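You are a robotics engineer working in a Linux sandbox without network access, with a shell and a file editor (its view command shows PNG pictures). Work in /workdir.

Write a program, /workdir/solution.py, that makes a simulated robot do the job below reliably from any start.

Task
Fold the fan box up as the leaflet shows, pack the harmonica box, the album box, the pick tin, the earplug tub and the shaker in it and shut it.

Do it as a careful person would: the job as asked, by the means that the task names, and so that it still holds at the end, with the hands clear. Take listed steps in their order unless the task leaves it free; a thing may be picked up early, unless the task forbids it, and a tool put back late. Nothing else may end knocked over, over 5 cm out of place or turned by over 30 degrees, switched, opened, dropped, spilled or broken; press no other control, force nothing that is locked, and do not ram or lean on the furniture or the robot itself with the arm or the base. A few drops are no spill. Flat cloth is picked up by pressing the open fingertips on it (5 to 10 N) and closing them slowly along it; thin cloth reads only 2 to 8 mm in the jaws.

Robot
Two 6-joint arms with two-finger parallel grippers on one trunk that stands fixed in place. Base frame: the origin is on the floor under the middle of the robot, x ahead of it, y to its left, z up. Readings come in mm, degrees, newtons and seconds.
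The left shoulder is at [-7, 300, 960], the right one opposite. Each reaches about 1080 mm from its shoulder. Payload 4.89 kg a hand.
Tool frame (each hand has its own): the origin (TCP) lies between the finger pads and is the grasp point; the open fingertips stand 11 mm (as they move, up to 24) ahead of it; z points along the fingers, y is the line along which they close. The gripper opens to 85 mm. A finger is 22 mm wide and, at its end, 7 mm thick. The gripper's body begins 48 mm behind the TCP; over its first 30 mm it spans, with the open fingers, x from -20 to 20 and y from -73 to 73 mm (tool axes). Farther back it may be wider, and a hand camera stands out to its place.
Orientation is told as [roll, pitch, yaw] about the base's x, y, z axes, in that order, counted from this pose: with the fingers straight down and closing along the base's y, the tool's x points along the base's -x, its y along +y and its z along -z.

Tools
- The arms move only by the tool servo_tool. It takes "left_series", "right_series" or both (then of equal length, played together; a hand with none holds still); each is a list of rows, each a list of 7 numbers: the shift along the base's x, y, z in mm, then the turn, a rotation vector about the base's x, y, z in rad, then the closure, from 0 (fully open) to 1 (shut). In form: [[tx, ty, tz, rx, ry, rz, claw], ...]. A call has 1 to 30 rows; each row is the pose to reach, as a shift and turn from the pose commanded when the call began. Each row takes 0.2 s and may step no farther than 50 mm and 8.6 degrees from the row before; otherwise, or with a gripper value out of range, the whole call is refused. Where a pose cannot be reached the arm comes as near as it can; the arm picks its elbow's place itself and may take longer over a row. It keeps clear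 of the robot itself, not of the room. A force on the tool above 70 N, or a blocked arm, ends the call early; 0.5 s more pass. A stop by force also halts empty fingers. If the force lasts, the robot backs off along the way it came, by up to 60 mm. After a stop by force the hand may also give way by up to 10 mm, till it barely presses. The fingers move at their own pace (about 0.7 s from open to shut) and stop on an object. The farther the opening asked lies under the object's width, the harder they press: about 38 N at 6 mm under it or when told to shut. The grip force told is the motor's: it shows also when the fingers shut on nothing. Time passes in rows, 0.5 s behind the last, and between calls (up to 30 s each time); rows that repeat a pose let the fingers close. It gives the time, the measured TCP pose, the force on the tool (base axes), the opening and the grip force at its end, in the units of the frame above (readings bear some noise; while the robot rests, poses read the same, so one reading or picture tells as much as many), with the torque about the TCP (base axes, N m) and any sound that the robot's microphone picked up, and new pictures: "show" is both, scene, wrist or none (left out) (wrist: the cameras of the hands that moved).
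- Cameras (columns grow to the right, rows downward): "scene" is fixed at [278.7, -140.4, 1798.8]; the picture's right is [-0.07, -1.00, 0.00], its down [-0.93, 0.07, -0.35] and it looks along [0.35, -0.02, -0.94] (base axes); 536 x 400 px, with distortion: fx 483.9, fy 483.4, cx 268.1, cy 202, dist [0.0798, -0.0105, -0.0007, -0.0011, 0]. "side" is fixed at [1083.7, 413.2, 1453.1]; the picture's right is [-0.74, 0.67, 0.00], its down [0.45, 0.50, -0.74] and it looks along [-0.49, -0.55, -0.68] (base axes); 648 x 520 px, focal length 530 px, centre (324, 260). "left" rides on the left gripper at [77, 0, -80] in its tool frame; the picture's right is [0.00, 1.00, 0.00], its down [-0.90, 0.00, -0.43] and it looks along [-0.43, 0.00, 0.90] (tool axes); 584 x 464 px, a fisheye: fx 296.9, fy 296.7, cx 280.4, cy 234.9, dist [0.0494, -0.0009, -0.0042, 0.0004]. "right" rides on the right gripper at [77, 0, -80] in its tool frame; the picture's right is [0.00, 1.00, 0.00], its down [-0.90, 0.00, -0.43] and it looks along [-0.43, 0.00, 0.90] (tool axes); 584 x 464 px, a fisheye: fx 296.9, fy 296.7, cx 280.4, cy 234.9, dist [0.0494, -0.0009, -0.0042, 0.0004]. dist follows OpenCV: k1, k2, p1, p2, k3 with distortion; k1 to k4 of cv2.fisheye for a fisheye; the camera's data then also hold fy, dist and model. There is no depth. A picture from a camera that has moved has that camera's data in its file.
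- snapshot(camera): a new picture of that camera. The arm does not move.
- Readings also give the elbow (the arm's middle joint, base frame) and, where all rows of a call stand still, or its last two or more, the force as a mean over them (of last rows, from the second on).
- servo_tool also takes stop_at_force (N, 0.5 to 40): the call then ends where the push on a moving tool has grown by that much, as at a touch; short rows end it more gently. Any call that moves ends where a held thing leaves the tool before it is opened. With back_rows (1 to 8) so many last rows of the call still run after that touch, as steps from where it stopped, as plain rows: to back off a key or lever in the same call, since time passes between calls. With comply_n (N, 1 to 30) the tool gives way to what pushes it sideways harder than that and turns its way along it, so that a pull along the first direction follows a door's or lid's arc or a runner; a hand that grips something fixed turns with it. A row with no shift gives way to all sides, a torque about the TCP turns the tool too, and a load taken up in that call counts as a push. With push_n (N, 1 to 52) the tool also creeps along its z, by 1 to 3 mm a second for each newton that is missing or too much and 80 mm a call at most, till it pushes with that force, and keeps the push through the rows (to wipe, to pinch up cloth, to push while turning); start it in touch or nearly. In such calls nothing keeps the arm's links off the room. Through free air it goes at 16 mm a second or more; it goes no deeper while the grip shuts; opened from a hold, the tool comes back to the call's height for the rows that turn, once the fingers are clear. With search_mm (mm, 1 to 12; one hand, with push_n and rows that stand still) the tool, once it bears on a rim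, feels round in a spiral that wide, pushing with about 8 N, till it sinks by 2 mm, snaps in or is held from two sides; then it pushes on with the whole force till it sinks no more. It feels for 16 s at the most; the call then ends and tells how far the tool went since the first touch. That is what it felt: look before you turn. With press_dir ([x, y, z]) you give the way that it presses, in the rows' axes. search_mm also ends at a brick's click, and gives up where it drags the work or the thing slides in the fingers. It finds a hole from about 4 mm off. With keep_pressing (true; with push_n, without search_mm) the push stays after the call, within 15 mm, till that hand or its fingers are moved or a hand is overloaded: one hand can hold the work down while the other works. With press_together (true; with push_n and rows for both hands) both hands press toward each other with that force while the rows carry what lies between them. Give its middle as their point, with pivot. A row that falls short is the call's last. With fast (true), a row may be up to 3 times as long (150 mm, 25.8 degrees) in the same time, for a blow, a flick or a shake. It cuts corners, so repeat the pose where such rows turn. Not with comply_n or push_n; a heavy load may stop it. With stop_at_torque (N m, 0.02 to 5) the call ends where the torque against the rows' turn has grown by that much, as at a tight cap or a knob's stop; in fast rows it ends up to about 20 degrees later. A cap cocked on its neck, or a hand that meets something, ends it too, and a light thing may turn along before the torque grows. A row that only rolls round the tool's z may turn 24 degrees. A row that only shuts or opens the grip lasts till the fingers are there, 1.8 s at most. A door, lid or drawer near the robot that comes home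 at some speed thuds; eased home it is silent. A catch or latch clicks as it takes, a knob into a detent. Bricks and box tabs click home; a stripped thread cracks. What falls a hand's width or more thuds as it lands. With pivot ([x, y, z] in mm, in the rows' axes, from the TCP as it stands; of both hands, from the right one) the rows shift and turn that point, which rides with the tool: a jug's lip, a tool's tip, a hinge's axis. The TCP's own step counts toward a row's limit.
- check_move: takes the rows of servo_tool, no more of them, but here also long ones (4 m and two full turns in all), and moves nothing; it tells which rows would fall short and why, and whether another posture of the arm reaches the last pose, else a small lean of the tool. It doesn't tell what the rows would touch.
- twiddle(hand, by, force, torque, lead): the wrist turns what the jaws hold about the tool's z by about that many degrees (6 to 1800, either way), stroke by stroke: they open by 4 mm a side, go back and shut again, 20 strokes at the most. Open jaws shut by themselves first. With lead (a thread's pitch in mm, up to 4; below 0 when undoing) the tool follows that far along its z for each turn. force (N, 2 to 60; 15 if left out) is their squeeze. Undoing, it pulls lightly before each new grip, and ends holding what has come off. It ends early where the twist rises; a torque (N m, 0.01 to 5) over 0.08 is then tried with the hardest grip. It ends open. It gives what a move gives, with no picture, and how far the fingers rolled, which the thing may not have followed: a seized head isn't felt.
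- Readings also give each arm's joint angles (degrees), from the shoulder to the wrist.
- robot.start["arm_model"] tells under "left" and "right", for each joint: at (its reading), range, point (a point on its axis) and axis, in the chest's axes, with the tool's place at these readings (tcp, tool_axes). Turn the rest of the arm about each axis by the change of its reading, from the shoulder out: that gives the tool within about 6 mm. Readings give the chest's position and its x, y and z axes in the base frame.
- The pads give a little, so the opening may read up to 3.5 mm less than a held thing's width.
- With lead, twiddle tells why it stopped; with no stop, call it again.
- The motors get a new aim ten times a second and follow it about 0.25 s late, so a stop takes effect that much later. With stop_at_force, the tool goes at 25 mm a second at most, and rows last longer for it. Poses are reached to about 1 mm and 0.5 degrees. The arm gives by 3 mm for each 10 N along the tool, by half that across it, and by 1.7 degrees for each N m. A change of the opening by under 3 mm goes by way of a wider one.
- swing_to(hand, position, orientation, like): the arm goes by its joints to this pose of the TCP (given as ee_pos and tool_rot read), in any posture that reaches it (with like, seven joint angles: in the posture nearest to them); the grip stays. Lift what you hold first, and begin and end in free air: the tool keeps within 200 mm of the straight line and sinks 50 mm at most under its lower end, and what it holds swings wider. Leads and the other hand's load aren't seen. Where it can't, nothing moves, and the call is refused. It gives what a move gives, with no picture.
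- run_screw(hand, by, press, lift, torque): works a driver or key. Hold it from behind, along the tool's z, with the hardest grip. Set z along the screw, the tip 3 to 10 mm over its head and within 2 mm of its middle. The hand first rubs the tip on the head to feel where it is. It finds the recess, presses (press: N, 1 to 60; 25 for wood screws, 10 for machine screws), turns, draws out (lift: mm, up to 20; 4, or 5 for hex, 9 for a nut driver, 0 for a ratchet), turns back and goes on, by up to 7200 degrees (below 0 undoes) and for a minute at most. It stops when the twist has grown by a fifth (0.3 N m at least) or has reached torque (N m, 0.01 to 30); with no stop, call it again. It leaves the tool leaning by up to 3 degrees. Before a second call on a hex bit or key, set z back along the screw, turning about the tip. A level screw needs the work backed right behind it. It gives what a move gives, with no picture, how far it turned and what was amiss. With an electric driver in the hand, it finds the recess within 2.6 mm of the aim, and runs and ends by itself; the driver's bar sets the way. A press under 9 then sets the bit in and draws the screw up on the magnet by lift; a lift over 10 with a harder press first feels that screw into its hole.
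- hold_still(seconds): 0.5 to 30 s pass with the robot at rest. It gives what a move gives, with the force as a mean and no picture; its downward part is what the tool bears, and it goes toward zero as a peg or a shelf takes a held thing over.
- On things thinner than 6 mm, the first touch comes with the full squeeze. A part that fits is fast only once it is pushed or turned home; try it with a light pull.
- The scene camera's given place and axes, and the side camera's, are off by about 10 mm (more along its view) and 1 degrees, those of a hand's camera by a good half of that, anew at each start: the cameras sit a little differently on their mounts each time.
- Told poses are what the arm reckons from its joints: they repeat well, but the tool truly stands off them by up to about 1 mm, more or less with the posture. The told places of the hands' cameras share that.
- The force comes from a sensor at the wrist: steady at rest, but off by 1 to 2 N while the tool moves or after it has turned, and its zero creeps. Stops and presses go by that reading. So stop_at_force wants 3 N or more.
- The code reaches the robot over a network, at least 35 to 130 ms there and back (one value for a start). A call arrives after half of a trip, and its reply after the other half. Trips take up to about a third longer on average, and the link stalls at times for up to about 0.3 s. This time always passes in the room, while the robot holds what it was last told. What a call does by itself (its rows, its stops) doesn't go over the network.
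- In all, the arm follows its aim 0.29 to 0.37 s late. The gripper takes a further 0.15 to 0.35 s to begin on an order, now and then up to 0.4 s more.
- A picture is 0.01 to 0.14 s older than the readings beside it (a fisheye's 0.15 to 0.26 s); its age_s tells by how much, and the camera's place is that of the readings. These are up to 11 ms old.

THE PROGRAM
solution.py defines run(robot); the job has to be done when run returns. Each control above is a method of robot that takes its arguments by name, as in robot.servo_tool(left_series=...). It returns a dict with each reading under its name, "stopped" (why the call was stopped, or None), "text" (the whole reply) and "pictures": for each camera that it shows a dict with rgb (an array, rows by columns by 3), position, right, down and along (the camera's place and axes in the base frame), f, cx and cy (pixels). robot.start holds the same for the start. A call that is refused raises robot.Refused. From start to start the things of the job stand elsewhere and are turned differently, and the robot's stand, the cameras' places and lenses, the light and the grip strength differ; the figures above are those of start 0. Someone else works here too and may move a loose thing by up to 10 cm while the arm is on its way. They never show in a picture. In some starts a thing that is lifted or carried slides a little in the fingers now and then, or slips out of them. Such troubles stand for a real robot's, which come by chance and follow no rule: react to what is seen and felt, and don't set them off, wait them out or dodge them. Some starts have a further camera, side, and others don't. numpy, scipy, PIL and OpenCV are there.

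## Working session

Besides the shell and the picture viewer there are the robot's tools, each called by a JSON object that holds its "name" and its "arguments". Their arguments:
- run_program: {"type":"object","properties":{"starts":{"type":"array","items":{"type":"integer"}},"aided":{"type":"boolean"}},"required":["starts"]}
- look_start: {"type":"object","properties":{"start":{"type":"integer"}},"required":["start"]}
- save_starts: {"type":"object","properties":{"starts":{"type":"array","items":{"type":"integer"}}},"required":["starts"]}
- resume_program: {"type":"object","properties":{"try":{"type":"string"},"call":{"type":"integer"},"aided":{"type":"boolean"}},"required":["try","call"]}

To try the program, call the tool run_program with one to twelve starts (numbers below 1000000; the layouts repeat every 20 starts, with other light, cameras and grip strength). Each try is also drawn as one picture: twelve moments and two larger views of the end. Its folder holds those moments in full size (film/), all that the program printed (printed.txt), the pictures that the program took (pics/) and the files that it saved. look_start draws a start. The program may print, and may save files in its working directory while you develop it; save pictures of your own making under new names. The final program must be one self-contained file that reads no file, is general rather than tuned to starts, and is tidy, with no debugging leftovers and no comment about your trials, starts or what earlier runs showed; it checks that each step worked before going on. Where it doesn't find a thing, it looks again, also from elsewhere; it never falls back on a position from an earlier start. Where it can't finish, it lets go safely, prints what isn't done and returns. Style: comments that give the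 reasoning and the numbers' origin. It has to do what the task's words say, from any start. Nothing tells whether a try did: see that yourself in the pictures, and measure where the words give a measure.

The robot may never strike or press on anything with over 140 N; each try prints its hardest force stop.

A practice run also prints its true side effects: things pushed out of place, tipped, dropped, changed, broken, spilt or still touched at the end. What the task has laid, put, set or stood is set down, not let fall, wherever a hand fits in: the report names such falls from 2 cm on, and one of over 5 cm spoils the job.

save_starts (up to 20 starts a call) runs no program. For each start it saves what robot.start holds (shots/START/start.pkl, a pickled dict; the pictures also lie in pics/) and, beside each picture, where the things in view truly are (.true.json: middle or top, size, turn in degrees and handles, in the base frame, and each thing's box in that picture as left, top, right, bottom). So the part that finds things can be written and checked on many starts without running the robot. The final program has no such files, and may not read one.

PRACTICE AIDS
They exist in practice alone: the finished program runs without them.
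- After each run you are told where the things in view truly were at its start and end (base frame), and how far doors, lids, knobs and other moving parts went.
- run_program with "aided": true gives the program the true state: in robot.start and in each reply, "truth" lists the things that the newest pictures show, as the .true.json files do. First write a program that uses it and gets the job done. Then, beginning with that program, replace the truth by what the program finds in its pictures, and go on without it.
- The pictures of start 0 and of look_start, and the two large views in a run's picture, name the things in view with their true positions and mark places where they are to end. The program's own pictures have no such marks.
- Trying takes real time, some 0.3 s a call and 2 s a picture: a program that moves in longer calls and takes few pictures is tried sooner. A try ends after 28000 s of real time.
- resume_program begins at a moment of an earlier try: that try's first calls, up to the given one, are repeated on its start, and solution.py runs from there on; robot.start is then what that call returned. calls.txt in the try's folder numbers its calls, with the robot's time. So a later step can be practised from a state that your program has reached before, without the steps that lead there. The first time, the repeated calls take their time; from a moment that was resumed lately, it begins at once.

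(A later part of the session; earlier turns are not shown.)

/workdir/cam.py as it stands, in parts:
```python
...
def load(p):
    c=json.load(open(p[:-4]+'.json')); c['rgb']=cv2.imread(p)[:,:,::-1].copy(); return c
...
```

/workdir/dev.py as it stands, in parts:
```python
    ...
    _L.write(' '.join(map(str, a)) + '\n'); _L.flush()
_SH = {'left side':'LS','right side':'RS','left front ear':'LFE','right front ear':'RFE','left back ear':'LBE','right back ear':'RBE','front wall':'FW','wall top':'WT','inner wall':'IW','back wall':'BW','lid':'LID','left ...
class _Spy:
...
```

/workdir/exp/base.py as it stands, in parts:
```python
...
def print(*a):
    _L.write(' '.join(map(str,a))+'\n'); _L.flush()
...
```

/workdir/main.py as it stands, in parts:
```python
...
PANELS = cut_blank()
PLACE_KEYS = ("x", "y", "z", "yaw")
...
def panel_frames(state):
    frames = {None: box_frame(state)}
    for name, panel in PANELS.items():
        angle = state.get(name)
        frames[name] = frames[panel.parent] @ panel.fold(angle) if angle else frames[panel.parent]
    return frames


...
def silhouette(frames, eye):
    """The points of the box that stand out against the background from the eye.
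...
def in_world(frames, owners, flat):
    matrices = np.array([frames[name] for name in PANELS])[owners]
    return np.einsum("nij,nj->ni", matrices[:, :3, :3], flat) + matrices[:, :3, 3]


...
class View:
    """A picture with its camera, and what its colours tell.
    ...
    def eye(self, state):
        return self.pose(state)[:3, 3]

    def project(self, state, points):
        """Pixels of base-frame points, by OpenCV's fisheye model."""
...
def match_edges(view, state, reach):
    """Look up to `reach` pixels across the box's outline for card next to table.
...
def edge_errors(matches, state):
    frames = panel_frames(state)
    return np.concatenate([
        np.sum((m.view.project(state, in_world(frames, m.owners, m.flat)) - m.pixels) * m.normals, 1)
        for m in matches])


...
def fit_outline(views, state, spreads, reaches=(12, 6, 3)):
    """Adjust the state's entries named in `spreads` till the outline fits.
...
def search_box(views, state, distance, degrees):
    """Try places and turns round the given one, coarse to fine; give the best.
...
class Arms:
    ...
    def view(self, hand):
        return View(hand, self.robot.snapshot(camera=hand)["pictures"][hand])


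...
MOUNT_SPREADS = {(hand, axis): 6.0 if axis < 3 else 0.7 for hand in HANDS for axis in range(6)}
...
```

{"name": "run_program", "arguments": {"starts": [1,12,17,2,13,7,16,15], "aided": true}}

```text
start 1: the program ran to its end; ended at 18 s after 15 calls; force stops 0; side effects: none; picture: runs/026_start1/film.png
truly, at the start (base frame, mm): fan box middle [506.0, 14.0, 741.0], turned -12.0 degrees; harmonica box middle [446.0, -345.0, 751.0], turned -22.0 degrees; fan box inside top [506.0, 16.0, 743.0], turned -12.0 degrees; album box middle [430.0, -249.0, 749.0], turned -33.0 degrees; pick tin middle [523.0, -267.0, 749.0], turned -164.0 degrees; earplug tub middle [488.0, -469.0, 750.0], turned 88.0 degrees; shaker middle [608.0, -421.0, 751.0], turned 100.0 degrees; fan box right side middle [619.0, -10.0, 741.0], turned to 0.0 degrees (shut 90.0, open 0.0); fan box right front ear middle [594.0, -129.0, 741.0], turned to -0.0 degrees (shut 90.0, open 0.0); fan box front wall middle [481.0, -104.0, 741.0], turned to -0.0 degrees (shut 90.0, open 0.0); fan box wall top middle [476.0, -131.0, 741.0], turned to -0.0 degrees (shut 90.0, open 0.0); fan box right back ear middle [644.0, 108.0, 741.0], turned to 0.0 degrees (shut 90.0, open 0.0); fan box inner wall middle [470.0, -157.0, 741.0], turned to 0.0 degrees (shut 90.0, open 0.0); fan box back wall middle [531.0, 132.0, 741.0], turned to -0.0 degrees (shut 90.0, open 0.0); fan box left side middle [393.0, 38.0, 741.0], turned to 0.0 degrees (shut 90.0, open 0.0); fan box left front ear middle [368.0, -82.0, 741.0], turned to -0.0 degrees (shut 90.0, open 0.0)
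truly, at the end (base frame, mm): fan box middle [506.0, 14.0, 741.0], turned -12.0 degrees; harmonica box middle [446.0, -345.0, 751.0], turned -22.0 degrees; fan box inside top [506.0, 16.0, 743.0], turned -12.0 degrees; album box middle [430.0, -249.0, 749.0], turned -33.0 degrees; pick tin middle [523.0, -267.0, 749.0], turned -164.0 degrees; earplug tub middle [488.0, -469.0, 750.0], turned 88.0 degrees; shaker middle [608.0, -421.0, 751.0], turned 100.0 degrees; fan box wall top middle [476.0, -131.0, 741.0], turned to -0.0 degrees (shut 90.0, open 0.0); fan box front wall middle [481.0, -104.0, 741.0], turned to -0.0 degrees (shut 90.0, open 0.0); fan box inner wall middle [470.0, -157.0, 741.0], turned to 0.0 degrees (shut 90.0, open 0.0); fan box back wall middle [531.0, 132.0, 741.0], turned to -0.0 degrees (shut 90.0, open 0.0); fan box right front ear middle [594.0, -129.0, 741.0], turned to -0.0 degrees (shut 90.0, open 0.0); fan box left side middle [393.0, 38.0, 741.0], turned to 0.0 degrees (shut 90.0, open 0.0); fan box left back ear middle [418.0, 155.0, 741.0], turned to 0.0 degrees (shut 90.0, open 0.0); fan box left front ear middle [368.0, -82.0, 741.0], turned to -0.0 degrees (shut 90.0, open 0.0); fan box right side middle [619.0, -10.0, 741.0], turned to 0.0 degrees (shut 90.0, open 0.0)
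truly, parts that move: fan box right side turns from 90 (shut) to 0 (open) degrees: 0 at the start, 0 to 0 on the way, 0 at the end; fan box right front ear turns from 90 (shut) to 0 (open) degrees: -0 at the start, -0 to -0 on the way, -0 at the end; fan box front wall turns from 90 (shut) to 0 (open) degrees: -0 at the start, -0 to -0 on the way, -0 at the end; fan box wall top turns from 90 (shut) to 0 (open) degrees: -0 at the start, -0 to -0 on the way, -0 at the end; fan box right back ear turns from 90 (shut) to 0 (open) degrees: 0 at the start, 0 to 0 on the way, 0 at the end; fan box inner wall turns from 90 (shut) to 0 (open) degrees: 0 at the start, 0 to 0 on the way, 0 at the end; fan box back wall turns from 90 (shut) to 0 (open) degrees: -0 at the start, -0 to -0 on the way, -0 at the end; fan box left side turns from 90 (shut) to 0 (open) degrees: 0 at the start, 0 to 0 on the way, 0 at the end

start 12: the program ran to its end; ended at 18 s after 15 calls; force stops 0; side effects: none; picture: runs/026_start12/film.png
truly, at the start (base frame, mm): fan box middle [789.0, -48.0, 741.0], turned -8.0 degrees; harmonica box middle [849.0, -438.0, 751.0], turned 178.0 degrees; fan box inside top [789.0, -46.0, 743.0], turned -8.0 degrees; album box middle [754.0, -318.0, 749.0], turned 85.0 degrees; pick tin middle [672.0, -298.0, 749.0], turned -51.0 degrees; earplug tub middle [858.0, -294.0, 750.0], turned -162.0 degrees; shaker middle [715.0, -450.0, 751.0], turned 136.0 degrees; fan box left back ear middle [692.0, 88.0, 741.0], turned to 0.0 degrees (shut 90.0, open 0.0); fan box left side middle [675.0, -31.0, 741.0], turned to 0.0 degrees (shut 90.0, open 0.0); fan box left lid wing middle [719.0, 204.0, 741.0], turned to 0.0 degrees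 (shut 90.0, open 0.0); fan box inner wall middle [764.0, -221.0, 741.0], turned to 0.0 degrees (shut 90.0, open 0.0); fan box back wall middle [806.0, 72.0, 741.0], turned to -0.0 degrees (shut 90.0, open 0.0); fan box left front ear middle [657.0, -153.0, 741.0], turned to -0.0 degrees (shut 90.0, open 0.0); fan box wall top middle [768.0, -195.0, 741.0], turned to -0.0 degrees (shut 90.0, open 0.0); fan box lid middle [823.0, 186.0, 741.0], turned to 0.0 degrees (shut 90.0, open 0.0); fan box front wall middle [772.0, -168.0, 741.0], turned to -0.0 degrees (shut 90.0, open 0.0)
truly, at the end (base frame, mm): fan box middle [789.0, -48.0, 741.0], turned -8.0 degrees; harmonica box middle [849.0, -438.0, 751.0], turned 178.0 degrees; fan box inside top [789.0, -46.0, 743.0], turned -8.0 degrees; album box middle [754.0, -318.0, 749.0], turned 85.0 degrees; pick tin middle [672.0, -298.0, 749.0], turned -51.0 degrees; earplug tub middle [858.0, -294.0, 750.0], turned -162.0 degrees; shaker middle [715.0, -450.0, 751.0], turned 136.0 degrees; fan box front wall middle [772.0, -168.0, 741.0], turned to -0.0 degrees (shut 90.0, open 0.0); fan box wall top middle [768.0, -195.0, 741.0], turned to -0.0 degrees (shut 90.0, open 0.0); fan box inner wall middle [764.0, -221.0, 741.0], turned to 0.0 degrees (shut 90.0, open 0.0); fan box back wall middle [806.0, 72.0, 741.0], turned to -0.0 degrees (shut 90.0, open 0.0); fan box right front ear middle [886.0, -186.0, 741.0], turned to -0.0 degrees (shut 90.0, open 0.0); fan box left front ear middle [657.0, -153.0, 741.0], turned to -0.0 degrees (shut 90.0, open 0.0); fan box left side middle [675.0, -31.0, 741.0], turned to 0.0 degrees (shut 90.0, open 0.0); fan box left back ear middle [692.0, 88.0, 741.0], turned to 0.0 degrees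 (shut 90.0, open 0.0); fan box right side middle [904.0, -65.0, 741.0], turned to 0.0 degrees (shut 90.0, open 0.0)
truly, parts that move: fan box left back ear turns from 90 (shut) to 0 (open) degrees: 0 at the start, 0 to 0 on the way, 0 at the end; fan box left side turns from 90 (shut) to 0 (open) degrees: 0 at the start, 0 to 0 on the way, 0 at the end; fan box left lid wing turns from 90 (shut) to 0 (open) degrees: 0 at the start, 0 to 0 on the way, 0 at the end; fan box inner wall turns from 90 (shut) to 0 (open) degrees: 0 at the start, 0 to 0 on the way, 0 at the end; fan box back wall turns from 90 (shut) to 0 (open) degrees: -0 at the start, -0 to -0 on the way, -0 at the end; fan box left front ear turns from 90 (shut) to 0 (open) degrees: -0 at the start, -0 to -0 on the way, -0 at the end; fan box wall top turns from 90 (shut) to 0 (open) degrees: -0 at the start, -0 to -0 on the way, -0 at the end; fan box lid turns from 90 (shut) to 0 (open) degrees: 0 at the start, 0 to 0 on the way, 0 at the end

start 17: the program ran to its end; ended at 18 s after 15 calls; force stops 0; side effects: none; picture: runs/026_start17/film.png
truly, at the start (base frame, mm): fan box middle [800.0, 46.0, 741.0], turned -29.0 degrees; harmonica box middle [707.0, -243.0, 751.0], turned -154.0 degrees; fan box inside top [801.0, 48.0, 743.0], turned -29.0 degrees; album box middle [820.0, -428.0, 749.0], turned 155.0 degrees; pick tin middle [725.0, -435.0, 749.0], turned 15.0 degrees; earplug tub middle [868.0, -197.0, 750.0], turned -21.0 degrees; shaker middle [759.0, -341.0, 751.0], turned -179.0 degrees; fan box left side middle [699.0, 103.0, 741.0], turned to 0.0 degrees (shut 90.0, open 0.0); fan box left front ear middle [640.0, -5.0, 741.0], turned to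 -0.0 degrees (shut 90.0, open 0.0); fan box left back ear middle [758.0, 208.0, 741.0], turned to 0.0 degrees (shut 90.0, open 0.0); fan box front wall middle [741.0, -59.0, 741.0], turned to -0.0 degrees (shut 90.0, open 0.0); fan box wall top middle [728.0, -83.0, 741.0], turned to -0.0 degrees (shut 90.0, open 0.0); fan box inner wall middle [715.0, -107.0, 741.0], turned to 0.0 degrees (shut 90.0, open 0.0); fan box back wall middle [859.0, 152.0, 741.0], turned to -0.0 degrees (shut 90.0, open 0.0); fan box left lid wing middle [824.0, 307.0, 741.0], turned to 0.0 degrees (shut 90.0, open 0.0); fan box right side middle [901.0, -10.0, 741.0], turned to 0.0 degrees (shut 90.0, open 0.0)
truly, at the end (base frame, mm): fan box middle [800.0, 46.0, 741.0], turned -29.0 degrees; harmonica box middle [707.0, -243.0, 751.0], turned -154.0 degrees; fan box inside top [801.0, 48.0, 743.0], turned -29.0 degrees; album box middle [820.0, -428.0, 749.0], turned 155.0 degrees; pick tin middle [725.0, -435.0, 749.0], turned 15.0 degrees; earplug tub middle [868.0, -197.0, 750.0], turned -21.0 degrees; shaker middle [759.0, -341.0, 751.0], turned -179.0 degrees; fan box right front ear middle [842.0, -117.0, 741.0], turned to -0.0 degrees (shut 90.0, open 0.0); fan box front wall middle [741.0, -59.0, 741.0], turned to -0.0 degrees (shut 90.0, open 0.0); fan box wall top middle [728.0, -83.0, 741.0], turned to -0.0 degrees (shut 90.0, open 0.0); fan box inner wall middle [715.0, -107.0, 741.0], turned to 0.0 degrees (shut 90.0, open 0.0); fan box back wall middle [859.0, 152.0, 741.0], turned to -0.0 degrees (shut 90.0, open 0.0); fan box left side middle [699.0, 103.0, 741.0], turned to 0.0 degrees (shut 90.0, open 0.0); fan box left back ear middle [758.0, 208.0, 741.0], turned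 to 0.0 degrees (shut 90.0, open 0.0); fan box right side middle [901.0, -10.0, 741.0], turned to 0.0 degrees (shut 90.0, open 0.0); fan box right back ear middle [959.0, 95.0, 741.0], turned to 0.0 degrees (shut 90.0, open 0.0)
truly, parts that move: fan box left side turns from 90 (shut) to 0 (open) degrees: 0 at the start, 0 to 0 on the way, 0 at the end; fan box left front ear turns from 90 (shut) to 0 (open) degrees: -0 at the start, -0 to -0 on the way, -0 at the end; fan box left back ear turns from 90 (shut) to 0 (open) degrees: 0 at the start, 0 to 0 on the way, 0 at the end; fan box front wall turns from 90 (shut) to 0 (open) degrees: -0 at the start, -0 to -0 on the way, -0 at the end; fan box wall top turns from 90 (shut) to 0 (open) degrees: -0 at the start, -0 to -0 on the way, -0 at the end; fan box inner wall turns from 90 (shut) to 0 (open) degrees: 0 at the start, 0 to 0 on the way, 0 at the end; fan box back wall turns from 90 (shut) to 0 (open) degrees: -0 at the start, -0 to -0 on the way, -0 at the end; fan box left lid wing turns from 90 (shut) to 0 (open) degrees: 0 at the start, 0 to 0 on the way, 0 at the end

start 2: the program ran to its end; ended at 18 s after 15 calls; force stops 0; side effects: none; picture: runs/026_start2/film.png
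truly, at the start (base frame, mm): fan box middle [559.0, -60.0, 741.0], turned -8.0 degrees; harmonica box middle [467.0, -313.0, 751.0], turned 81.0 degrees; fan box inside top [559.0, -58.0, 743.0], turned -8.0 degrees; album box middle [645.0, -320.0, 749.0], turned -24.0 degrees; pick tin middle [624.0, -416.0, 749.0], turned 73.0 degrees; earplug tub middle [544.0, -328.0, 750.0], turned 24.0 degrees; shaker middle [639.0, -542.0, 751.0], turned 71.0 degrees; fan box back wall middle [576.0, 60.0, 741.0], turned to -0.0 degrees (shut 90.0, open 0.0); fan box left back ear middle [462.0, 76.0, 741.0], turned to 0.0 degrees (shut 90.0, open 0.0); fan box left side middle [444.0, -43.0, 741.0], turned to 0.0 degrees (shut 90.0, open 0.0); fan box right back ear middle [690.0, 43.0, 741.0], turned to 0.0 degrees (shut 90.0, open 0.0); fan box right side middle [673.0, -76.0, 741.0], turned to 0.0 degrees (shut 90.0, open 0.0); fan box inner wall middle [534.0, -233.0, 741.0], turned to 0.0 degrees (shut 90.0, open 0.0); fan box lid middle [593.0, 174.0, 741.0], turned to 0.0 degrees (shut 90.0, open 0.0); fan box front wall middle [541.0, -179.0, 741.0], turned to -0.0 degrees (shut 90.0, open 0.0); fan box wall top middle [538.0, -206.0, 741.0], turned to -0.0 degrees (shut 90.0, open 0.0)
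truly, at the end (base frame, mm): fan box middle [559.0, -60.0, 741.0], turned -8.0 degrees; harmonica box middle [467.0, -313.0, 751.0], turned 81.0 degrees; fan box inside top [559.0, -58.0, 743.0], turned -8.0 degrees; album box middle [645.0, -320.0, 749.0], turned -24.0 degrees; pick tin middle [624.0, -416.0, 749.0], turned 73.0 degrees; earplug tub middle [544.0, -328.0, 750.0], turned 24.0 degrees; shaker middle [639.0, -542.0, 751.0], turned 71.0 degrees; fan box front wall middle [541.0, -179.0, 741.0], turned to -0.0 degrees (shut 90.0, open 0.0); fan box wall top middle [538.0, -206.0, 741.0], turned to -0.0 degrees (shut 90.0, open 0.0); fan box inner wall middle [534.0, -233.0, 741.0], turned to 0.0 degrees (shut 90.0, open 0.0); fan box back wall middle [576.0, 60.0, 741.0], turned to -0.0 degrees (shut 90.0, open 0.0); fan box right front ear middle [656.0, -197.0, 741.0], turned to -0.0 degrees (shut 90.0, open 0.0); fan box left front ear middle [427.0, -164.0, 741.0], turned to -0.0 degrees (shut 90.0, open 0.0); fan box left back ear middle [462.0, 76.0, 741.0], turned to 0.0 degrees (shut 90.0, open 0.0); fan box left side middle [444.0, -43.0, 741.0], turned to 0.0 degrees (shut 90.0, open 0.0); fan box right back ear middle [690.0, 43.0, 741.0], turned to 0.0 degrees (shut 90.0, open 0.0)
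truly, parts that move: fan box back wall turns from 90 (shut) to 0 (open) degrees: -0 at the start, -0 to -0 on the way, -0 at the end; fan box left back ear turns from 90 (shut) to 0 (open) degrees: 0 at the start, 0 to 0 on the way, 0 at the end; fan box left side turns from 90 (shut) to 0 (open) degrees: 0 at the start, 0 to 0 on the way, 0 at the end; fan box right back ear turns from 90 (shut) to 0 (open) degrees: 0 at the start, 0 to 0 on the way, 0 at the end; fan box right side turns from 90 (shut) to 0 (open) degrees: 0 at the start, 0 to 0 on the way, 0 at the end; fan box inner wall turns from 90 (shut) to 0 (open) degrees: 0 at the start, 0 to 0 on the way, 0 at the end; fan box lid turns from 90 (shut) to 0 (open) degrees: 0 at the start, 0 to 0 on the way, 0 at the end; fan box front wall turns from 90 (shut) to 0 (open) degrees: -0 at the start, -0 to -0 on the way, -0 at the end

start 13: the program ran to its end; ended at 19 s after 15 calls; force stops 0; side effects: none; picture: runs/026_start13/film.png
truly, at the start (base frame, mm): fan box middle [545.0, -38.0, 741.0], turned -21.0 degrees; harmonica box middle [409.0, -348.0, 751.0], turned -104.0 degrees; fan box inside top [546.0, -37.0, 743.0], turned -21.0 degrees; album box middle [612.0, -343.0, 749.0], turned -36.0 degrees; pick tin middle [560.0, -439.0, 749.0], turned 171.0 degrees; earplug tub middle [427.0, -541.0, 750.0], turned -165.0 degrees; shaker middle [578.0, -554.0, 751.0], turned 31.0 degrees; fan box front wall middle [502.0, -151.0, 741.0], turned to -0.0 degrees (shut 90.0, open 0.0); fan box left front ear middle [394.0, -112.0, 741.0], turned to -0.0 degrees (shut 90.0, open 0.0); fan box wall top middle [492.0, -177.0, 741.0], turned to -0.0 degrees (shut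 90.0, open 0.0); fan box left side middle [437.0, 3.0, 741.0], turned to 0.0 degrees (shut 90.0, open 0.0); fan box inner wall middle [483.0, -202.0, 741.0], turned to 0.0 degrees (shut 90.0, open 0.0); fan box right front ear middle [610.0, -194.0, 741.0], turned to -0.0 degrees (shut 90.0, open 0.0); fan box right side middle [653.0, -79.0, 741.0], turned to 0.0 degrees (shut 90.0, open 0.0); fan box back wall middle [588.0, 75.0, 741.0], turned to -0.0 degrees (shut 90.0, open 0.0); fan box left back ear middle [480.0, 115.0, 741.0], turned to 0.0 degrees (shut 90.0, open 0.0)
truly, at the end (base frame, mm): fan box middle [545.0, -38.0, 741.0], turned -21.0 degrees; harmonica box middle [409.0, -348.0, 751.0], turned -104.0 degrees; fan box inside top [546.0, -37.0, 743.0], turned -21.0 degrees; album box middle [612.0, -343.0, 749.0], turned -36.0 degrees; pick tin middle [560.0, -439.0, 749.0], turned 171.0 degrees; earplug tub middle [427.0, -541.0, 750.0], turned -165.0 degrees; shaker middle [578.0, -554.0, 751.0], turned 31.0 degrees; fan box front wall middle [502.0, -151.0, 741.0], turned to -0.0 degrees (shut 90.0, open 0.0); fan box right front ear middle [610.0, -194.0, 741.0], turned to -0.0 degrees (shut 90.0, open 0.0); fan box wall top middle [492.0, -177.0, 741.0], turned to -0.0 degrees (shut 90.0, open 0.0); fan box inner wall middle [483.0, -202.0, 741.0], turned to 0.0 degrees (shut 90.0, open 0.0); fan box back wall middle [588.0, 75.0, 741.0], turned to -0.0 degrees (shut 90.0, open 0.0); fan box left back ear middle [480.0, 115.0, 741.0], turned to 0.0 degrees (shut 90.0, open 0.0); fan box right side middle [653.0, -79.0, 741.0], turned to 0.0 degrees (shut 90.0, open 0.0); fan box left side middle [437.0, 3.0, 741.0], turned to 0.0 degrees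 (shut 90.0, open 0.0); fan box right back ear middle [696.0, 33.0, 741.0], turned to 0.0 degrees (shut 90.0, open 0.0)
truly, parts that move: fan box front wall turns from 90 (shut) to 0 (open) degrees: -0 at the start, -0 to -0 on the way, -0 at the end; fan box left front ear turns from 90 (shut) to 0 (open) degrees: -0 at the start, -0 to -0 on the way, -0 at the end; fan box wall top turns from 90 (shut) to 0 (open) degrees: -0 at the start, -0 to -0 on the way, -0 at the end; fan box left side turns from 90 (shut) to 0 (open) degrees: 0 at the start, 0 to 0 on the way, 0 at the end; fan box inner wall turns from 90 (shut) to 0 (open) degrees: 0 at the start, 0 to 0 on the way, 0 at the end; fan box right front ear turns from 90 (shut) to 0 (open) degrees: -0 at the start, -0 to -0 on the way, -0 at the end; fan box right side turns from 90 (shut) to 0 (open) degrees: 0 at the start, 0 to 0 on the way, 0 at the end; fan box back wall turns from 90 (shut) to 0 (open) degrees: -0 at the start, -0 to -0 on the way, -0 at the end

start 7: the program ran to its end; ended at 18 s after 15 calls; force stops 0; side effects: none; picture: runs/026_start7/film.png
truly, at the start (base frame, mm): fan box middle [634.0, -21.0, 741.0], turned 16.0 degrees; harmonica box middle [571.0, -282.0, 751.0], turned 23.0 degrees; fan box inside top [633.0, -19.0, 743.0], turned 16.0 degrees; album box middle [687.0, -465.0, 749.0], turned -104.0 degrees; pick tin middle [559.0, -379.0, 749.0], turned -113.0 degrees; earplug tub middle [682.0, -368.0, 750.0], turned -139.0 degrees; shaker middle [730.0, -258.0, 751.0], turned -90.0 degrees; fan box left back ear middle [490.0, 63.0, 741.0], turned to 0.0 degrees (shut 90.0, open 0.0); fan box left side middle [522.0, -53.0, 741.0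], turned to 0.0 degrees (shut 90.0, open 0.0); fan box back wall middle [601.0, 95.0, 741.0], turned to -0.0 degrees (shut 90.0, open 0.0); fan box left front ear middle [556.0, -170.0, 741.0], turned to -0.0 degrees (shut 90.0, open 0.0); fan box right back ear middle [712.0, 126.0, 741.0], turned to 0.0 degrees (shut 90.0, open 0.0); fan box left lid wing middle [466.0, 180.0, 741.0], turned to 0.0 degrees (shut 90.0, open 0.0); fan box right side middle [745.0, 11.0, 741.0], turned to 0.0 degrees (shut 90.0, open 0.0); fan box lid middle [569.0, 206.0, 741.0], turned to 0.0 degrees (shut 90.0, open 0.0); fan box front wall middle [667.0, -137.0, 741.0], turned to -0.0 degrees (shut 90.0, open 0.0)
truly, at the end (base frame, mm): fan box middle [634.0, -21.0, 741.0], turned 16.0 degrees; harmonica box middle [571.0, -282.0, 751.0], turned 23.0 degrees; fan box inside top [633.0, -19.0, 743.0], turned 16.0 degrees; album box middle [687.0, -465.0, 749.0], turned -104.0 degrees; pick tin middle [559.0, -379.0, 749.0], turned -113.0 degrees; earplug tub middle [682.0, -368.0, 750.0], turned -139.0 degrees; shaker middle [730.0, -258.0, 751.0], turned -90.0 degrees; fan box wall top middle [674.0, -164.0, 741.0], turned to -0.0 degrees (shut 90.0, open 0.0); fan box front wall middle [667.0, -137.0, 741.0], turned to -0.0 degrees (shut 90.0, open 0.0); fan box inner wall middle [682.0, -189.0, 741.0], turned to 0.0 degrees (shut 90.0, open 0.0); fan box left front ear middle [556.0, -170.0, 741.0], turned to -0.0 degrees (shut 90.0, open 0.0); fan box back wall middle [601.0, 95.0, 741.0], turned to -0.0 degrees (shut 90.0, open 0.0); fan box right side middle [745.0, 11.0, 741.0], turned to 0.0 degrees (shut 90.0, open 0.0); fan box right back ear middle [712.0, 126.0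, 741.0], turned to 0.0 degrees (shut 90.0, open 0.0); fan box right front ear middle [778.0, -107.0, 741.0], turned to -0.0 degrees (shut 90.0, open 0.0); fan box left side middle [522.0, -53.0, 741.0], turned to 0.0 degrees (shut 90.0, open 0.0)
truly, parts that move: fan box left back ear turns from 90 (shut) to 0 (open) degrees: 0 at the start, 0 to 0 on the way, 0 at the end; fan box left side turns from 90 (shut) to 0 (open) degrees: 0 at the start, 0 to 0 on the way, 0 at the end; fan box back wall turns from 90 (shut) to 0 (open) degrees: -0 at the start, -0 to -0 on the way, -0 at the end; fan box left front ear turns from 90 (shut) to 0 (open) degrees: -0 at the start, -0 to -0 on the way, -0 at the end; fan box right back ear turns from 90 (shut) to 0 (open) degrees: 0 at the start, 0 to 0 on the way, 0 at the end; fan box left lid wing turns from 90 (shut) to 0 (open) degrees: 0 at the start, 0 to 0 on the way, 0 at the end; fan box right side turns from 90 (shut) to 0 (open) degrees: 0 at the start, 0 to 0 on the way, 0 at the end; fan box lid turns from 90 (shut) to 0 (open) degrees: 0 at the start, 0 to 0 on the way, 0 at the end

start 16: the program ran to its end; ended at 19 s after 15 calls; force stops 0; side effects: none; picture: runs/026_start16/film.png
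truly, at the start (base frame, mm): fan box middle [782.0, 56.0, 741.0], turned 14.0 degrees; harmonica box middle [741.0, -410.0, 751.0], turned 158.0 degrees; fan box inside top [782.0, 58.0, 743.0], turned 14.0 degrees; album box middle [705.0, -249.0, 749.0], turned 127.0 degrees; pick tin middle [715.0, -334.0, 749.0], turned 0.0 degrees; earplug tub middle [850.0, -258.0, 750.0], turned 2.0 degrees; shaker middle [849.0, -399.0, 751.0], turned -78.0 degrees; fan box left side middle [670.0, 29.0, 741.0], turned to 0.0 degrees (shut 90.0, open 0.0); fan box left back ear middle [641.0, 146.0, 741.0], turned to 0.0 degrees (shut 90.0, open 0.0); fan box left front ear middle [699.0, -90.0, 741.0], turned to -0.0 degrees (shut 90.0, open 0.0); fan box left lid wing middle [623.0, 264.0, 741.0], turned to 0.0 degrees (shut 90.0, open 0.0); fan box back wall middle [754.0, 173.0, 741.0], turned to -0.0 degrees (shut 90.0, open 0.0); fan box front wall middle [811.0, -61.0, 741.0], turned to -0.0 degrees (shut 90.0, open 0.0); fan box wall top middle [817.0, -88.0, 741.0], turned to -0.0 degrees (shut 90.0, open 0.0); fan box lid middle [726.0, 286.0, 741.0], turned to 0.0 degrees (shut 90.0, open 0.0)
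truly, at the end (base frame, mm): fan box middle [782.0, 56.0, 741.0], turned 14.0 degrees; harmonica box middle [741.0, -410.0, 751.0], turned 158.0 degrees; fan box inside top [782.0, 58.0, 743.0], turned 14.0 degrees; album box middle [705.0, -249.0, 749.0], turned 127.0 degrees; pick tin middle [715.0, -334.0, 749.0], turned 0.0 degrees; earplug tub middle [850.0, -258.0, 750.0], turned 2.0 degrees; shaker middle [849.0, -399.0, 751.0], turned -78.0 degrees; fan box front wall middle [811.0, -61.0, 741.0], turned to -0.0 degrees (shut 90.0, open 0.0); fan box wall top middle [817.0, -88.0, 741.0], turned to -0.0 degrees (shut 90.0, open 0.0); fan box inner wall middle [823.0, -114.0, 741.0], turned to 0.0 degrees (shut 90.0, open 0.0); fan box left front ear middle [699.0, -90.0, 741.0], turned to -0.0 degrees (shut 90.0, open 0.0); fan box back wall middle [754.0, 173.0, 741.0], turned to -0.0 degrees (shut 90.0, open 0.0); fan box right back ear middle [866.0, 200.0, 741.0], turned to 0.0 degrees (shut 90.0, open 0.0); fan box right side middle [894.0, 83.0, 741.0], turned to 0.0 degrees (shut 90.0, open 0.0); fan box left side middle [670.0, 29.0, 741.0], turned to 0.0 degrees (shut 90.0, open 0.0); fan box left back ear middle [641.0, 146.0, 741.0], turned to 0.0 degrees (shut 90.0, open 0.0)
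truly, parts that move: fan box left side turns from 90 (shut) to 0 (open) degrees: 0 at the start, 0 to 0 on the way, 0 at the end; fan box left back ear turns from 90 (shut) to 0 (open) degrees: 0 at the start, 0 to 0 on the way, 0 at the end; fan box left front ear turns from 90 (shut) to 0 (open) degrees: -0 at the start, -0 to -0 on the way, -0 at the end; fan box left lid wing turns from 90 (shut) to 0 (open) degrees: 0 at the start, 0 to 0 on the way, 0 at the end; fan box back wall turns from 90 (shut) to 0 (open) degrees: -0 at the start, -0 to -0 on the way, -0 at the end; fan box front wall turns from 90 (shut) to 0 (open) degrees: -0 at the start, -0 to -0 on the way, -0 at the end; fan box wall top turns from 90 (shut) to 0 (open) degrees: -0 at the start, -0 to -0 on the way, -0 at the end; fan box lid turns from 90 (shut) to 0 (open) degrees: 0 at the start, 0 to 0 on the way, 0 at the end

start 15: the program ran to its end; ended at 18 s after 15 calls; force stops 0; side effects: none; picture: runs/026_start15/film.png
truly, at the start (base frame, mm): fan box middle [518.0, -50.0, 741.0], turned -22.0 degrees; harmonica box middle [613.0, -438.0, 751.0], turned -1.0 degrees; fan box inside top [518.0, -48.0, 743.0], turned -22.0 degrees; album box middle [587.0, -314.0, 749.0], turned 19.0 degrees; pick tin middle [466.0, -417.0, 749.0], turned -86.0 degrees; earplug tub middle [475.0, -342.0, 750.0], turned -111.0 degrees; shaker middle [515.0, -510.0, 751.0], turned 43.0 degrees; fan box back wall middle [563.0, 62.0, 741.0], turned to -0.0 degrees (shut 90.0, open 0.0); fan box right side middle [625.0, -93.0, 741.0], turned to 0.0 degrees (shut 90.0, open 0.0); fan box right back ear middle [670.0, 18.0, 741.0], turned to 0.0 degrees (shut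 90.0, open 0.0); fan box left side middle [411.0, -6.0, 741.0], turned to 0.0 degrees (shut 90.0, open 0.0); fan box left back ear middle [456.0, 105.0, 741.0], turned to 0.0 degrees (shut 90.0, open 0.0); fan box front wall middle [472.0, -161.0, 741.0], turned to -0.0 degrees (shut 90.0, open 0.0); fan box right front ear middle [579.0, -206.0, 741.0], turned to -0.0 degrees (shut 90.0, open 0.0); fan box lid middle [607.0, 169.0, 741.0], turned to 0.0 degrees (shut 90.0, open 0.0); fan box wall top middle [462.0, -187.0, 741.0], turned to -0.0 degrees (shut 90.0, open 0.0)
truly, at the end (base frame, mm): fan box middle [518.0, -50.0, 741.0], turned -22.0 degrees; harmonica box middle [613.0, -438.0, 751.0], turned -1.0 degrees; fan box inside top [518.0, -48.0, 743.0], turned -22.0 degrees; album box middle [587.0, -314.0, 749.0], turned 19.0 degrees; pick tin middle [466.0, -417.0, 749.0], turned -86.0 degrees; earplug tub middle [475.0, -342.0, 750.0], turned -111.0 degrees; shaker middle [515.0, -510.0, 751.0], turned 43.0 degrees; fan box front wall middle [472.0, -161.0, 741.0], turned to -0.0 degrees (shut 90.0, open 0.0); fan box wall top middle [462.0, -187.0, 741.0], turned to -0.0 degrees (shut 90.0, open 0.0); fan box right front ear middle [579.0, -206.0, 741.0], turned to -0.0 degrees (shut 90.0, open 0.0); fan box inner wall middle [452.0, -212.0, 741.0], turned to 0.0 degrees (shut 90.0, open 0.0); fan box back wall middle [563.0, 62.0, 741.0], turned to -0.0 degrees (shut 90.0, open 0.0); fan box left side middle [411.0, -6.0, 741.0], turned to 0.0 degrees (shut 90.0, open 0.0); fan box left back ear middle [456.0, 105.0, 741.0], turned to 0.0 degrees (shut 90.0, open 0.0); fan box right side middle [625.0, -93.0, 741.0], turned to 0.0 degrees (shut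 90.0, open 0.0); fan box right back ear middle [670.0, 18.0, 741.0], turned to 0.0 degrees (shut 90.0, open 0.0)
truly, parts that move: fan box back wall turns from 90 (shut) to 0 (open) degrees: -0 at the start, -0 to -0 on the way, -0 at the end; fan box right side turns from 90 (shut) to 0 (open) degrees: 0 at the start, 0 to 0 on the way, 0 at the end; fan box right back ear turns from 90 (shut) to 0 (open) degrees: 0 at the start, 0 to 0 on the way, 0 at the end; fan box left side turns from 90 (shut) to 0 (open) degrees: 0 at the start, 0 to 0 on the way, 0 at the end; fan box left back ear turns from 90 (shut) to 0 (open) degrees: 0 at the start, 0 to 0 on the way, 0 at the end; fan box front wall turns from 90 (shut) to 0 (open) degrees: -0 at the start, -0 to -0 on the way, -0 at the end; fan box right front ear turns from 90 (shut) to 0 (open) degrees: -0 at the start, -0 to -0 on the way, -0 at the end; fan box lid turns from 90 (shut) to 0 (open) degrees: 0 at the start, 0 to 0 on the way, 0 at the end
```

```bash
cd /workdir && ./lg 8; ls runs/$(ls runs | tail -1)/pics
```

```text
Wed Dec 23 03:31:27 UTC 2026
runs/026_start1
real Wed Dec 23 03:30:27 2026 29
runs/026_start12
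real Wed Dec 23 03:30:54 2026 25
runs/026_start13
real Wed Dec 23 03:30:27 2026 28
runs/026_start15
real Wed Dec 23 03:30:23 2026 25
runs/026_start16
real Wed Dec 23 03:30:26 2026 30
runs/026_start17
real Wed Dec 23 03:30:55 2026 24
runs/026_start2
real Wed Dec 23 03:30:48 2026 23
runs/026_start7
real Wed Dec 23 03:30:52 2026 25
000_left.json
000_left.png
000_right.json
000_right.png
000_scene.json
000_scene.png
000_side.json
000_side.png
002_left.json
002_left.png
003_right.json
003_right.png
006_left.json
006_left.png
007_right.json
007_right.png
009_left.json
009_left.png
010_right.json
010_right.png
013_left.json
013_left.png
014_right.json
014_right.png
016_left.json
016_left.png
017_right.json
017_right.png
```

```bash
cd /workdir
cat > off.py <<'E'
from main import *
import pickle,glob,json,time,sys,os
np.set_printoptions(precision=1,suppress=True,linewidth=200)
def loadv(f):
    c=json.load(open(f[:-4]+'.json')); c['rgb']=cv2.imread(f)[:,:,::-1].copy()
    v=View('left' if 'left' in f.split('/')[-1] else 'right',c); v.name=f.split('/')[-1][:-4]; return v
def files(d): return [f for f in sorted(glob.glob(d+'/pics/*.png')) if f.endswith(('left.png','right.png'))]
def rec(d): return pickle.load(open(d+'/rec.pkl','rb'))
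def true_pose(T):
    M={'left side':(-91.5,0),'right side':(91.5,0),'front wall':(0,-96.6),'back wall':(0,96.6)}
    if abs(T.get('fan box back wall',{'now':9})['now'])<1:
        M['lid']=(0,144.6)
        if abs(T.get('fan box lid',{'now':9})['now'])<1: M.update({'lid flap':(0,327.6),'left lid wing':(-86.7,236.2),'right lid wing':(86.7,236.2)})
    A=[];B=[]
    if 'fan box' in T: A=[(0,0)];B=[T['fan box']['centre'][:2]]
    for n,m in M.items():
        if 'fan box '+n in T: A.append(m);B.append(T['fan box '+n]['pivot'][:2])
    if len(A)<2: return np.full(4,np.nan)
    A=np.array(A)@[1,1j];B=np.array(B)@[1,1j]
    a=np.angle(np.sum((B-B.mean())*np.conj(A-A.mean()))); o=B.mean()-A.mean()*np.exp(1j*a)
    return np.array([o.real,o.imag,740,np.degrees(a)])
def draw(v,state,reach=4):
    im=cv2.resize(v.lens['rgb'][:,:,::-1],None,fx=1,fy=1); fr=panel_frames(state)
    o,f,_,_=silhouette(fr,v.eye(state))
    for p in v.project(state,in_world(fr,o,f)): cv2.circle(im,tuple(np.clip(np.round(p),-999,999).astype(int)),1,(0,0,255),-1)
    for p in match_edges(v,state,reach).pixels: cv2.circle(im,tuple(np.round(p).astype(int)),1,(255,255,0),-1)
    cv2.putText(im,v.name,(5,18),0,.6,(0,255,255),2)
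    return im
def montage(ims,n=3,f='view/a.png'):
    ims=list(ims)
    while len(ims)%n: ims.append(ims[0]*0)
    cv2.imwrite(f,np.vstack([np.hstack(ims[i:i+n]) for i in range(0,len(ims),n)]))
E
cat > t2.py <<'E'
from off import *
res=[];S={}
for d in sorted(glob.glob('runs/026*')):
    V=[loadv(f) for f in files(d)]; T={t['name']:t for r in rec(d) for t in r.get('truth') or []}; tp=true_pose(T)
    st=search_box(V[:2],dict(x=650,y=0,z=740,yaw=0),240,50); t=time.time()
    f=fit_outline(V,st,{'x':20,'y':20,'z':10,'yaw':5,**MOUNT_SPREADS},(24,12,6,3,3)); s=f.state; S[d]=s
    M=[match_edges(v,s,3) for v in V]; e=edge_errors(M,s)
    print(d[-7:],np.round([s[k] for k in PLACE_KEYS]-tp,2).tolist(),f.count,round(f.share,2),round(e.mean(),2),round(e.std(),2),round(time.time()-t,1),np.array([s[k] for k in MOUNT_SPREADS]))
    fr=panel_frames(s)
    for m in M[2:]:
        w=in_world(fr,m.owners,m.flat); res+=list(zip(m.owners,map(tuple,m.flat[:,:2]),-edge_errors([m],s)*np.linalg.norm(w-m.view.eye(s),axis=1)/297))
pickle.dump(S,open('view/cal.pkl','wb'))
import collections
D=collections.defaultdict(list)
for o,p,e in res: D[o,p].append(e)
for k,(n,p) in enumerate(PANELS.items()):
    out=[(f'{q[0]:.0f},{q[1]:.0f}:{np.median(D[k,tuple(q[:2])]):.1f}') for q in p.rim if len(D[k,tuple(q[:2])])>4]
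    print(n,' '.join(out if len(out)<26 else out[::2] if len(out)<60 else out[::3]))
montage([draw(v,s) for v in V[2:8]])
E
python3 t2.py
```

```text
_start1 [-0.48, -0.27, -0.78, -0.01] 2199 0.9 -0.01 0.81 2.8 [ 6.2  6.   6.6 -0.2  0.1  0.1  5.7 -2.6  3.3  0.   0.3 -0.1]
start12 [-0.68, 1.0, 0.93, 0.09] 2275 0.9 -0.07 0.85 2.7 [ 2.6  2.8 -5.4 -0.4  0.1  0.   4.8  7.6  7.  -0.2 -0.2 -0.6]
start13 [1.18, 1.11, 0.41, 0.01] 2348 0.88 0.05 0.91 2.7 [ 0.4 -3.9  5.3  0.3  0.4  0.2  3.3 -1.3  9.5  0.1 -0.3 -0.1]
start15 [0.76, 0.2, 0.64, 0.14] 2320 0.93 0.04 0.71 2.7 [-1.8  2.4 10.7  0.5 -0.6 -0.1 -1.4 -0.1  4.6 -0.1  0.2 -0.5]
start16 [-0.97, -0.37, -0.48, -0.01] 1840 0.86 -0.13 0.95 2.5 [-0.5  3.9  7.6 -0.6  0.5 -0.6 -0.5  5.   2.   0.4 -0.2  0.1]
start17 [-0.22, 1.93, 0.3, -0.0] 2435 0.92 0.01 0.81 2.7 [ 0.9  1.7 -7.4 -0.1  0.  -0.   3.  -4.  -3.5 -0.5  0.8  0.7]
_start2 [0.14, 1.33, -0.5, 0.17] 2208 0.88 -0.03 0.86 2.7 [ 2.3 -4.8  2.4 -0.  -0.4 -0.4  2.3 -2.9 -4.6  0.3  0.  -0.4]
_start7 [0.1, -0.19, 1.2, 0.05] 2065 0.94 -0.04 0.71 2.5 [ 1.5 -0.3 15.9 -0.6  0.1 -0.6  1.  -1.7  6.7  0.1  0.9  0.1]
floor 
front wall -89,-144:1.2 89,-144:1.5
wall top 
inner wall -88,-154:0.6 -87,-164:0.8 -86,-174:0.8 -86,-185:0.9 -85,-195:0.7 -78,-198:0.0 -68,-198:0.9 -28,-198:0.2 -18,-198:0.1 -8,-198:0.2 2,-198:0.2 12,-198:0.3 22,-198:0.3 32,-198:0.8 72,-198:0.2 82,-198:0.0 86,-190:0.7 86,-179:0.7 87,-169:0.7 88,-159:0.6
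back wall 
lid 84,328:-0.3 -84,328:-0.2 -87,325:1.2 -87,320:1.6 -87,147:1.4 87,147:0.6 87,320:1.1 87,325:0.4
flap 80,349:-2.6 74,359:-1.0 68,366:-0.0 58,366:0.1 48,366:0.1 38,366:0.1 28,366:0.1 18,366:0.2 8,366:0.2 -2,366:0.2 -12,366:0.1 -22,366:0.2 -32,366:0.1 -42,366:0.2 -52,366:0.1 -62,366:0.2 -71,364:-0.6 -77,354:-2.2 -81,344:-2.7 -81,331:-0.2 81,337:-1.6
('side', -1) -140,92:-0.6 -140,82:-0.3 -140,72:-0.1 -140,61:-0.1 -140,51:-0.1 -140,41:-0.1 -140,31:-0.2 -140,20:-0.0 -140,10:-0.1 -140,0:-0.1 -140,-10:-0.1 -140,-20:-0.1 -140,-31:-0.0 -140,-41:-0.1 -140,-51:-0.1 -140,-61:-0.1 -140,-72:-0.2 -140,-82:-0.1 -140,-92:-0.7
('wing', -1) -89,318:1.1 -99,314:0.7 -109,311:0.7 -119,307:0.4 -126,301:0.0 -126,291:0.1 -126,281:0.3 -126,271:0.3 -126,261:0.3 -126,251:0.2 -126,241:0.3 -126,231:0.4 -126,221:0.3 -126,211:0.3 -126,201:0.3 -126,190:-0.7 -122,179:-2.2 -118,169:-2.6 -110,161:-2.2 -101,154:-1.6
('tab', -1) -65,-199:1.2 -61,-200:0.3 -56,-200:0.2 -50,-200:0.3 -44,-200:0.3 -39,-200:0.2 -35,-199:1.0
('ear', -1, -1) -138,-96:-0.0 -138,-101:-0.1 -138,-106:-0.1 -138,-112:-0.1 -138,-117:-0.0 -138,-122:-0.1 -138,-128:-0.1 -138,-133:-0.5 -136,-138:-0.8 -134,-142:-0.5 -131,-147:-0.2 -129,-151:-0.4 -125,-154:-0.1 -119,-154:-0.1 -114,-154:-0.1 -108,-154:-0.1 -102,-154:-0.1 -97,-154:-0.1 -94,-151:-0.4
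('ear', -1, 1) -102,148:1.3 -108,148:0.5 -114,148:0.7 -119,148:0.7 -125,148:0.5 -129,145:-0.1 -131,141:-0.1 -134,136:-0.4 -136,132:-0.6 -138,127:-0.1 -138,122:-0.0 -138,117:-0.1 -138,111:-0.1 -138,106:-0.1 -138,101:-0.1 -138,96:-0.1 -94,145:-0.5
('side', 1) 140,-92:-0.5 140,-82:-0.1 140,-72:-0.1 140,-61:-0.1 140,-51:-0.1 140,-41:-0.0 140,-31:-0.1 140,-20:-0.0 140,-10:-0.0 140,0:-0.0 140,10:-0.0 140,20:-0.1 140,31:-0.1 140,41:-0.0 140,51:-0.0 140,61:-0.0 140,72:-0.1 140,82:-0.1 140,92:-0.6
('wing', 1) 90,151:0.1 106,157:-2.0 114,165:-2.4 121,174:-2.7 124,185:-1.5 126,196:0.0 126,206:0.3 126,216:0.3 126,226:0.2 126,236:0.2 126,246:0.2 126,256:0.2 126,266:0.1 126,276:0.1 126,286:0.3 126,296:0.1 124,305:0.0 114,309:0.4 104,312:0.6 94,316:0.6
('tab', 1) 39,-200:0.4 44,-200:0.5 50,-200:0.4 56,-200:0.5 61,-200:0.4 65,-199:0.9 35,-199:1.0
('ear', 1, -1) 97,-154:-0.3 102,-154:0.1 108,-154:0.1 114,-154:0.1 119,-154:-0.0 125,-154:-0.1 129,-151:-0.4 131,-147:-0.5 134,-142:-0.5 136,-138:-0.8 138,-133:-0.3 138,-128:-0.1 138,-122:-0.1 138,-117:-0.1 138,-112:-0.0 138,-106:-0.1 138,-101:-0.1 138,-96:0.1
('ear', 1, 1) 138,96:0.1 138,101:-0.0 138,106:-0.0 138,111:-0.0 138,117:-0.1 138,122:0.0 138,127:-0.3 136,132:-0.5 134,136:-0.2 131,141:-0.1 129,145:-0.0 125,148:0.4 119,148:0.4 114,148:0.5 108,148:0.6 102,148:1.0
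```

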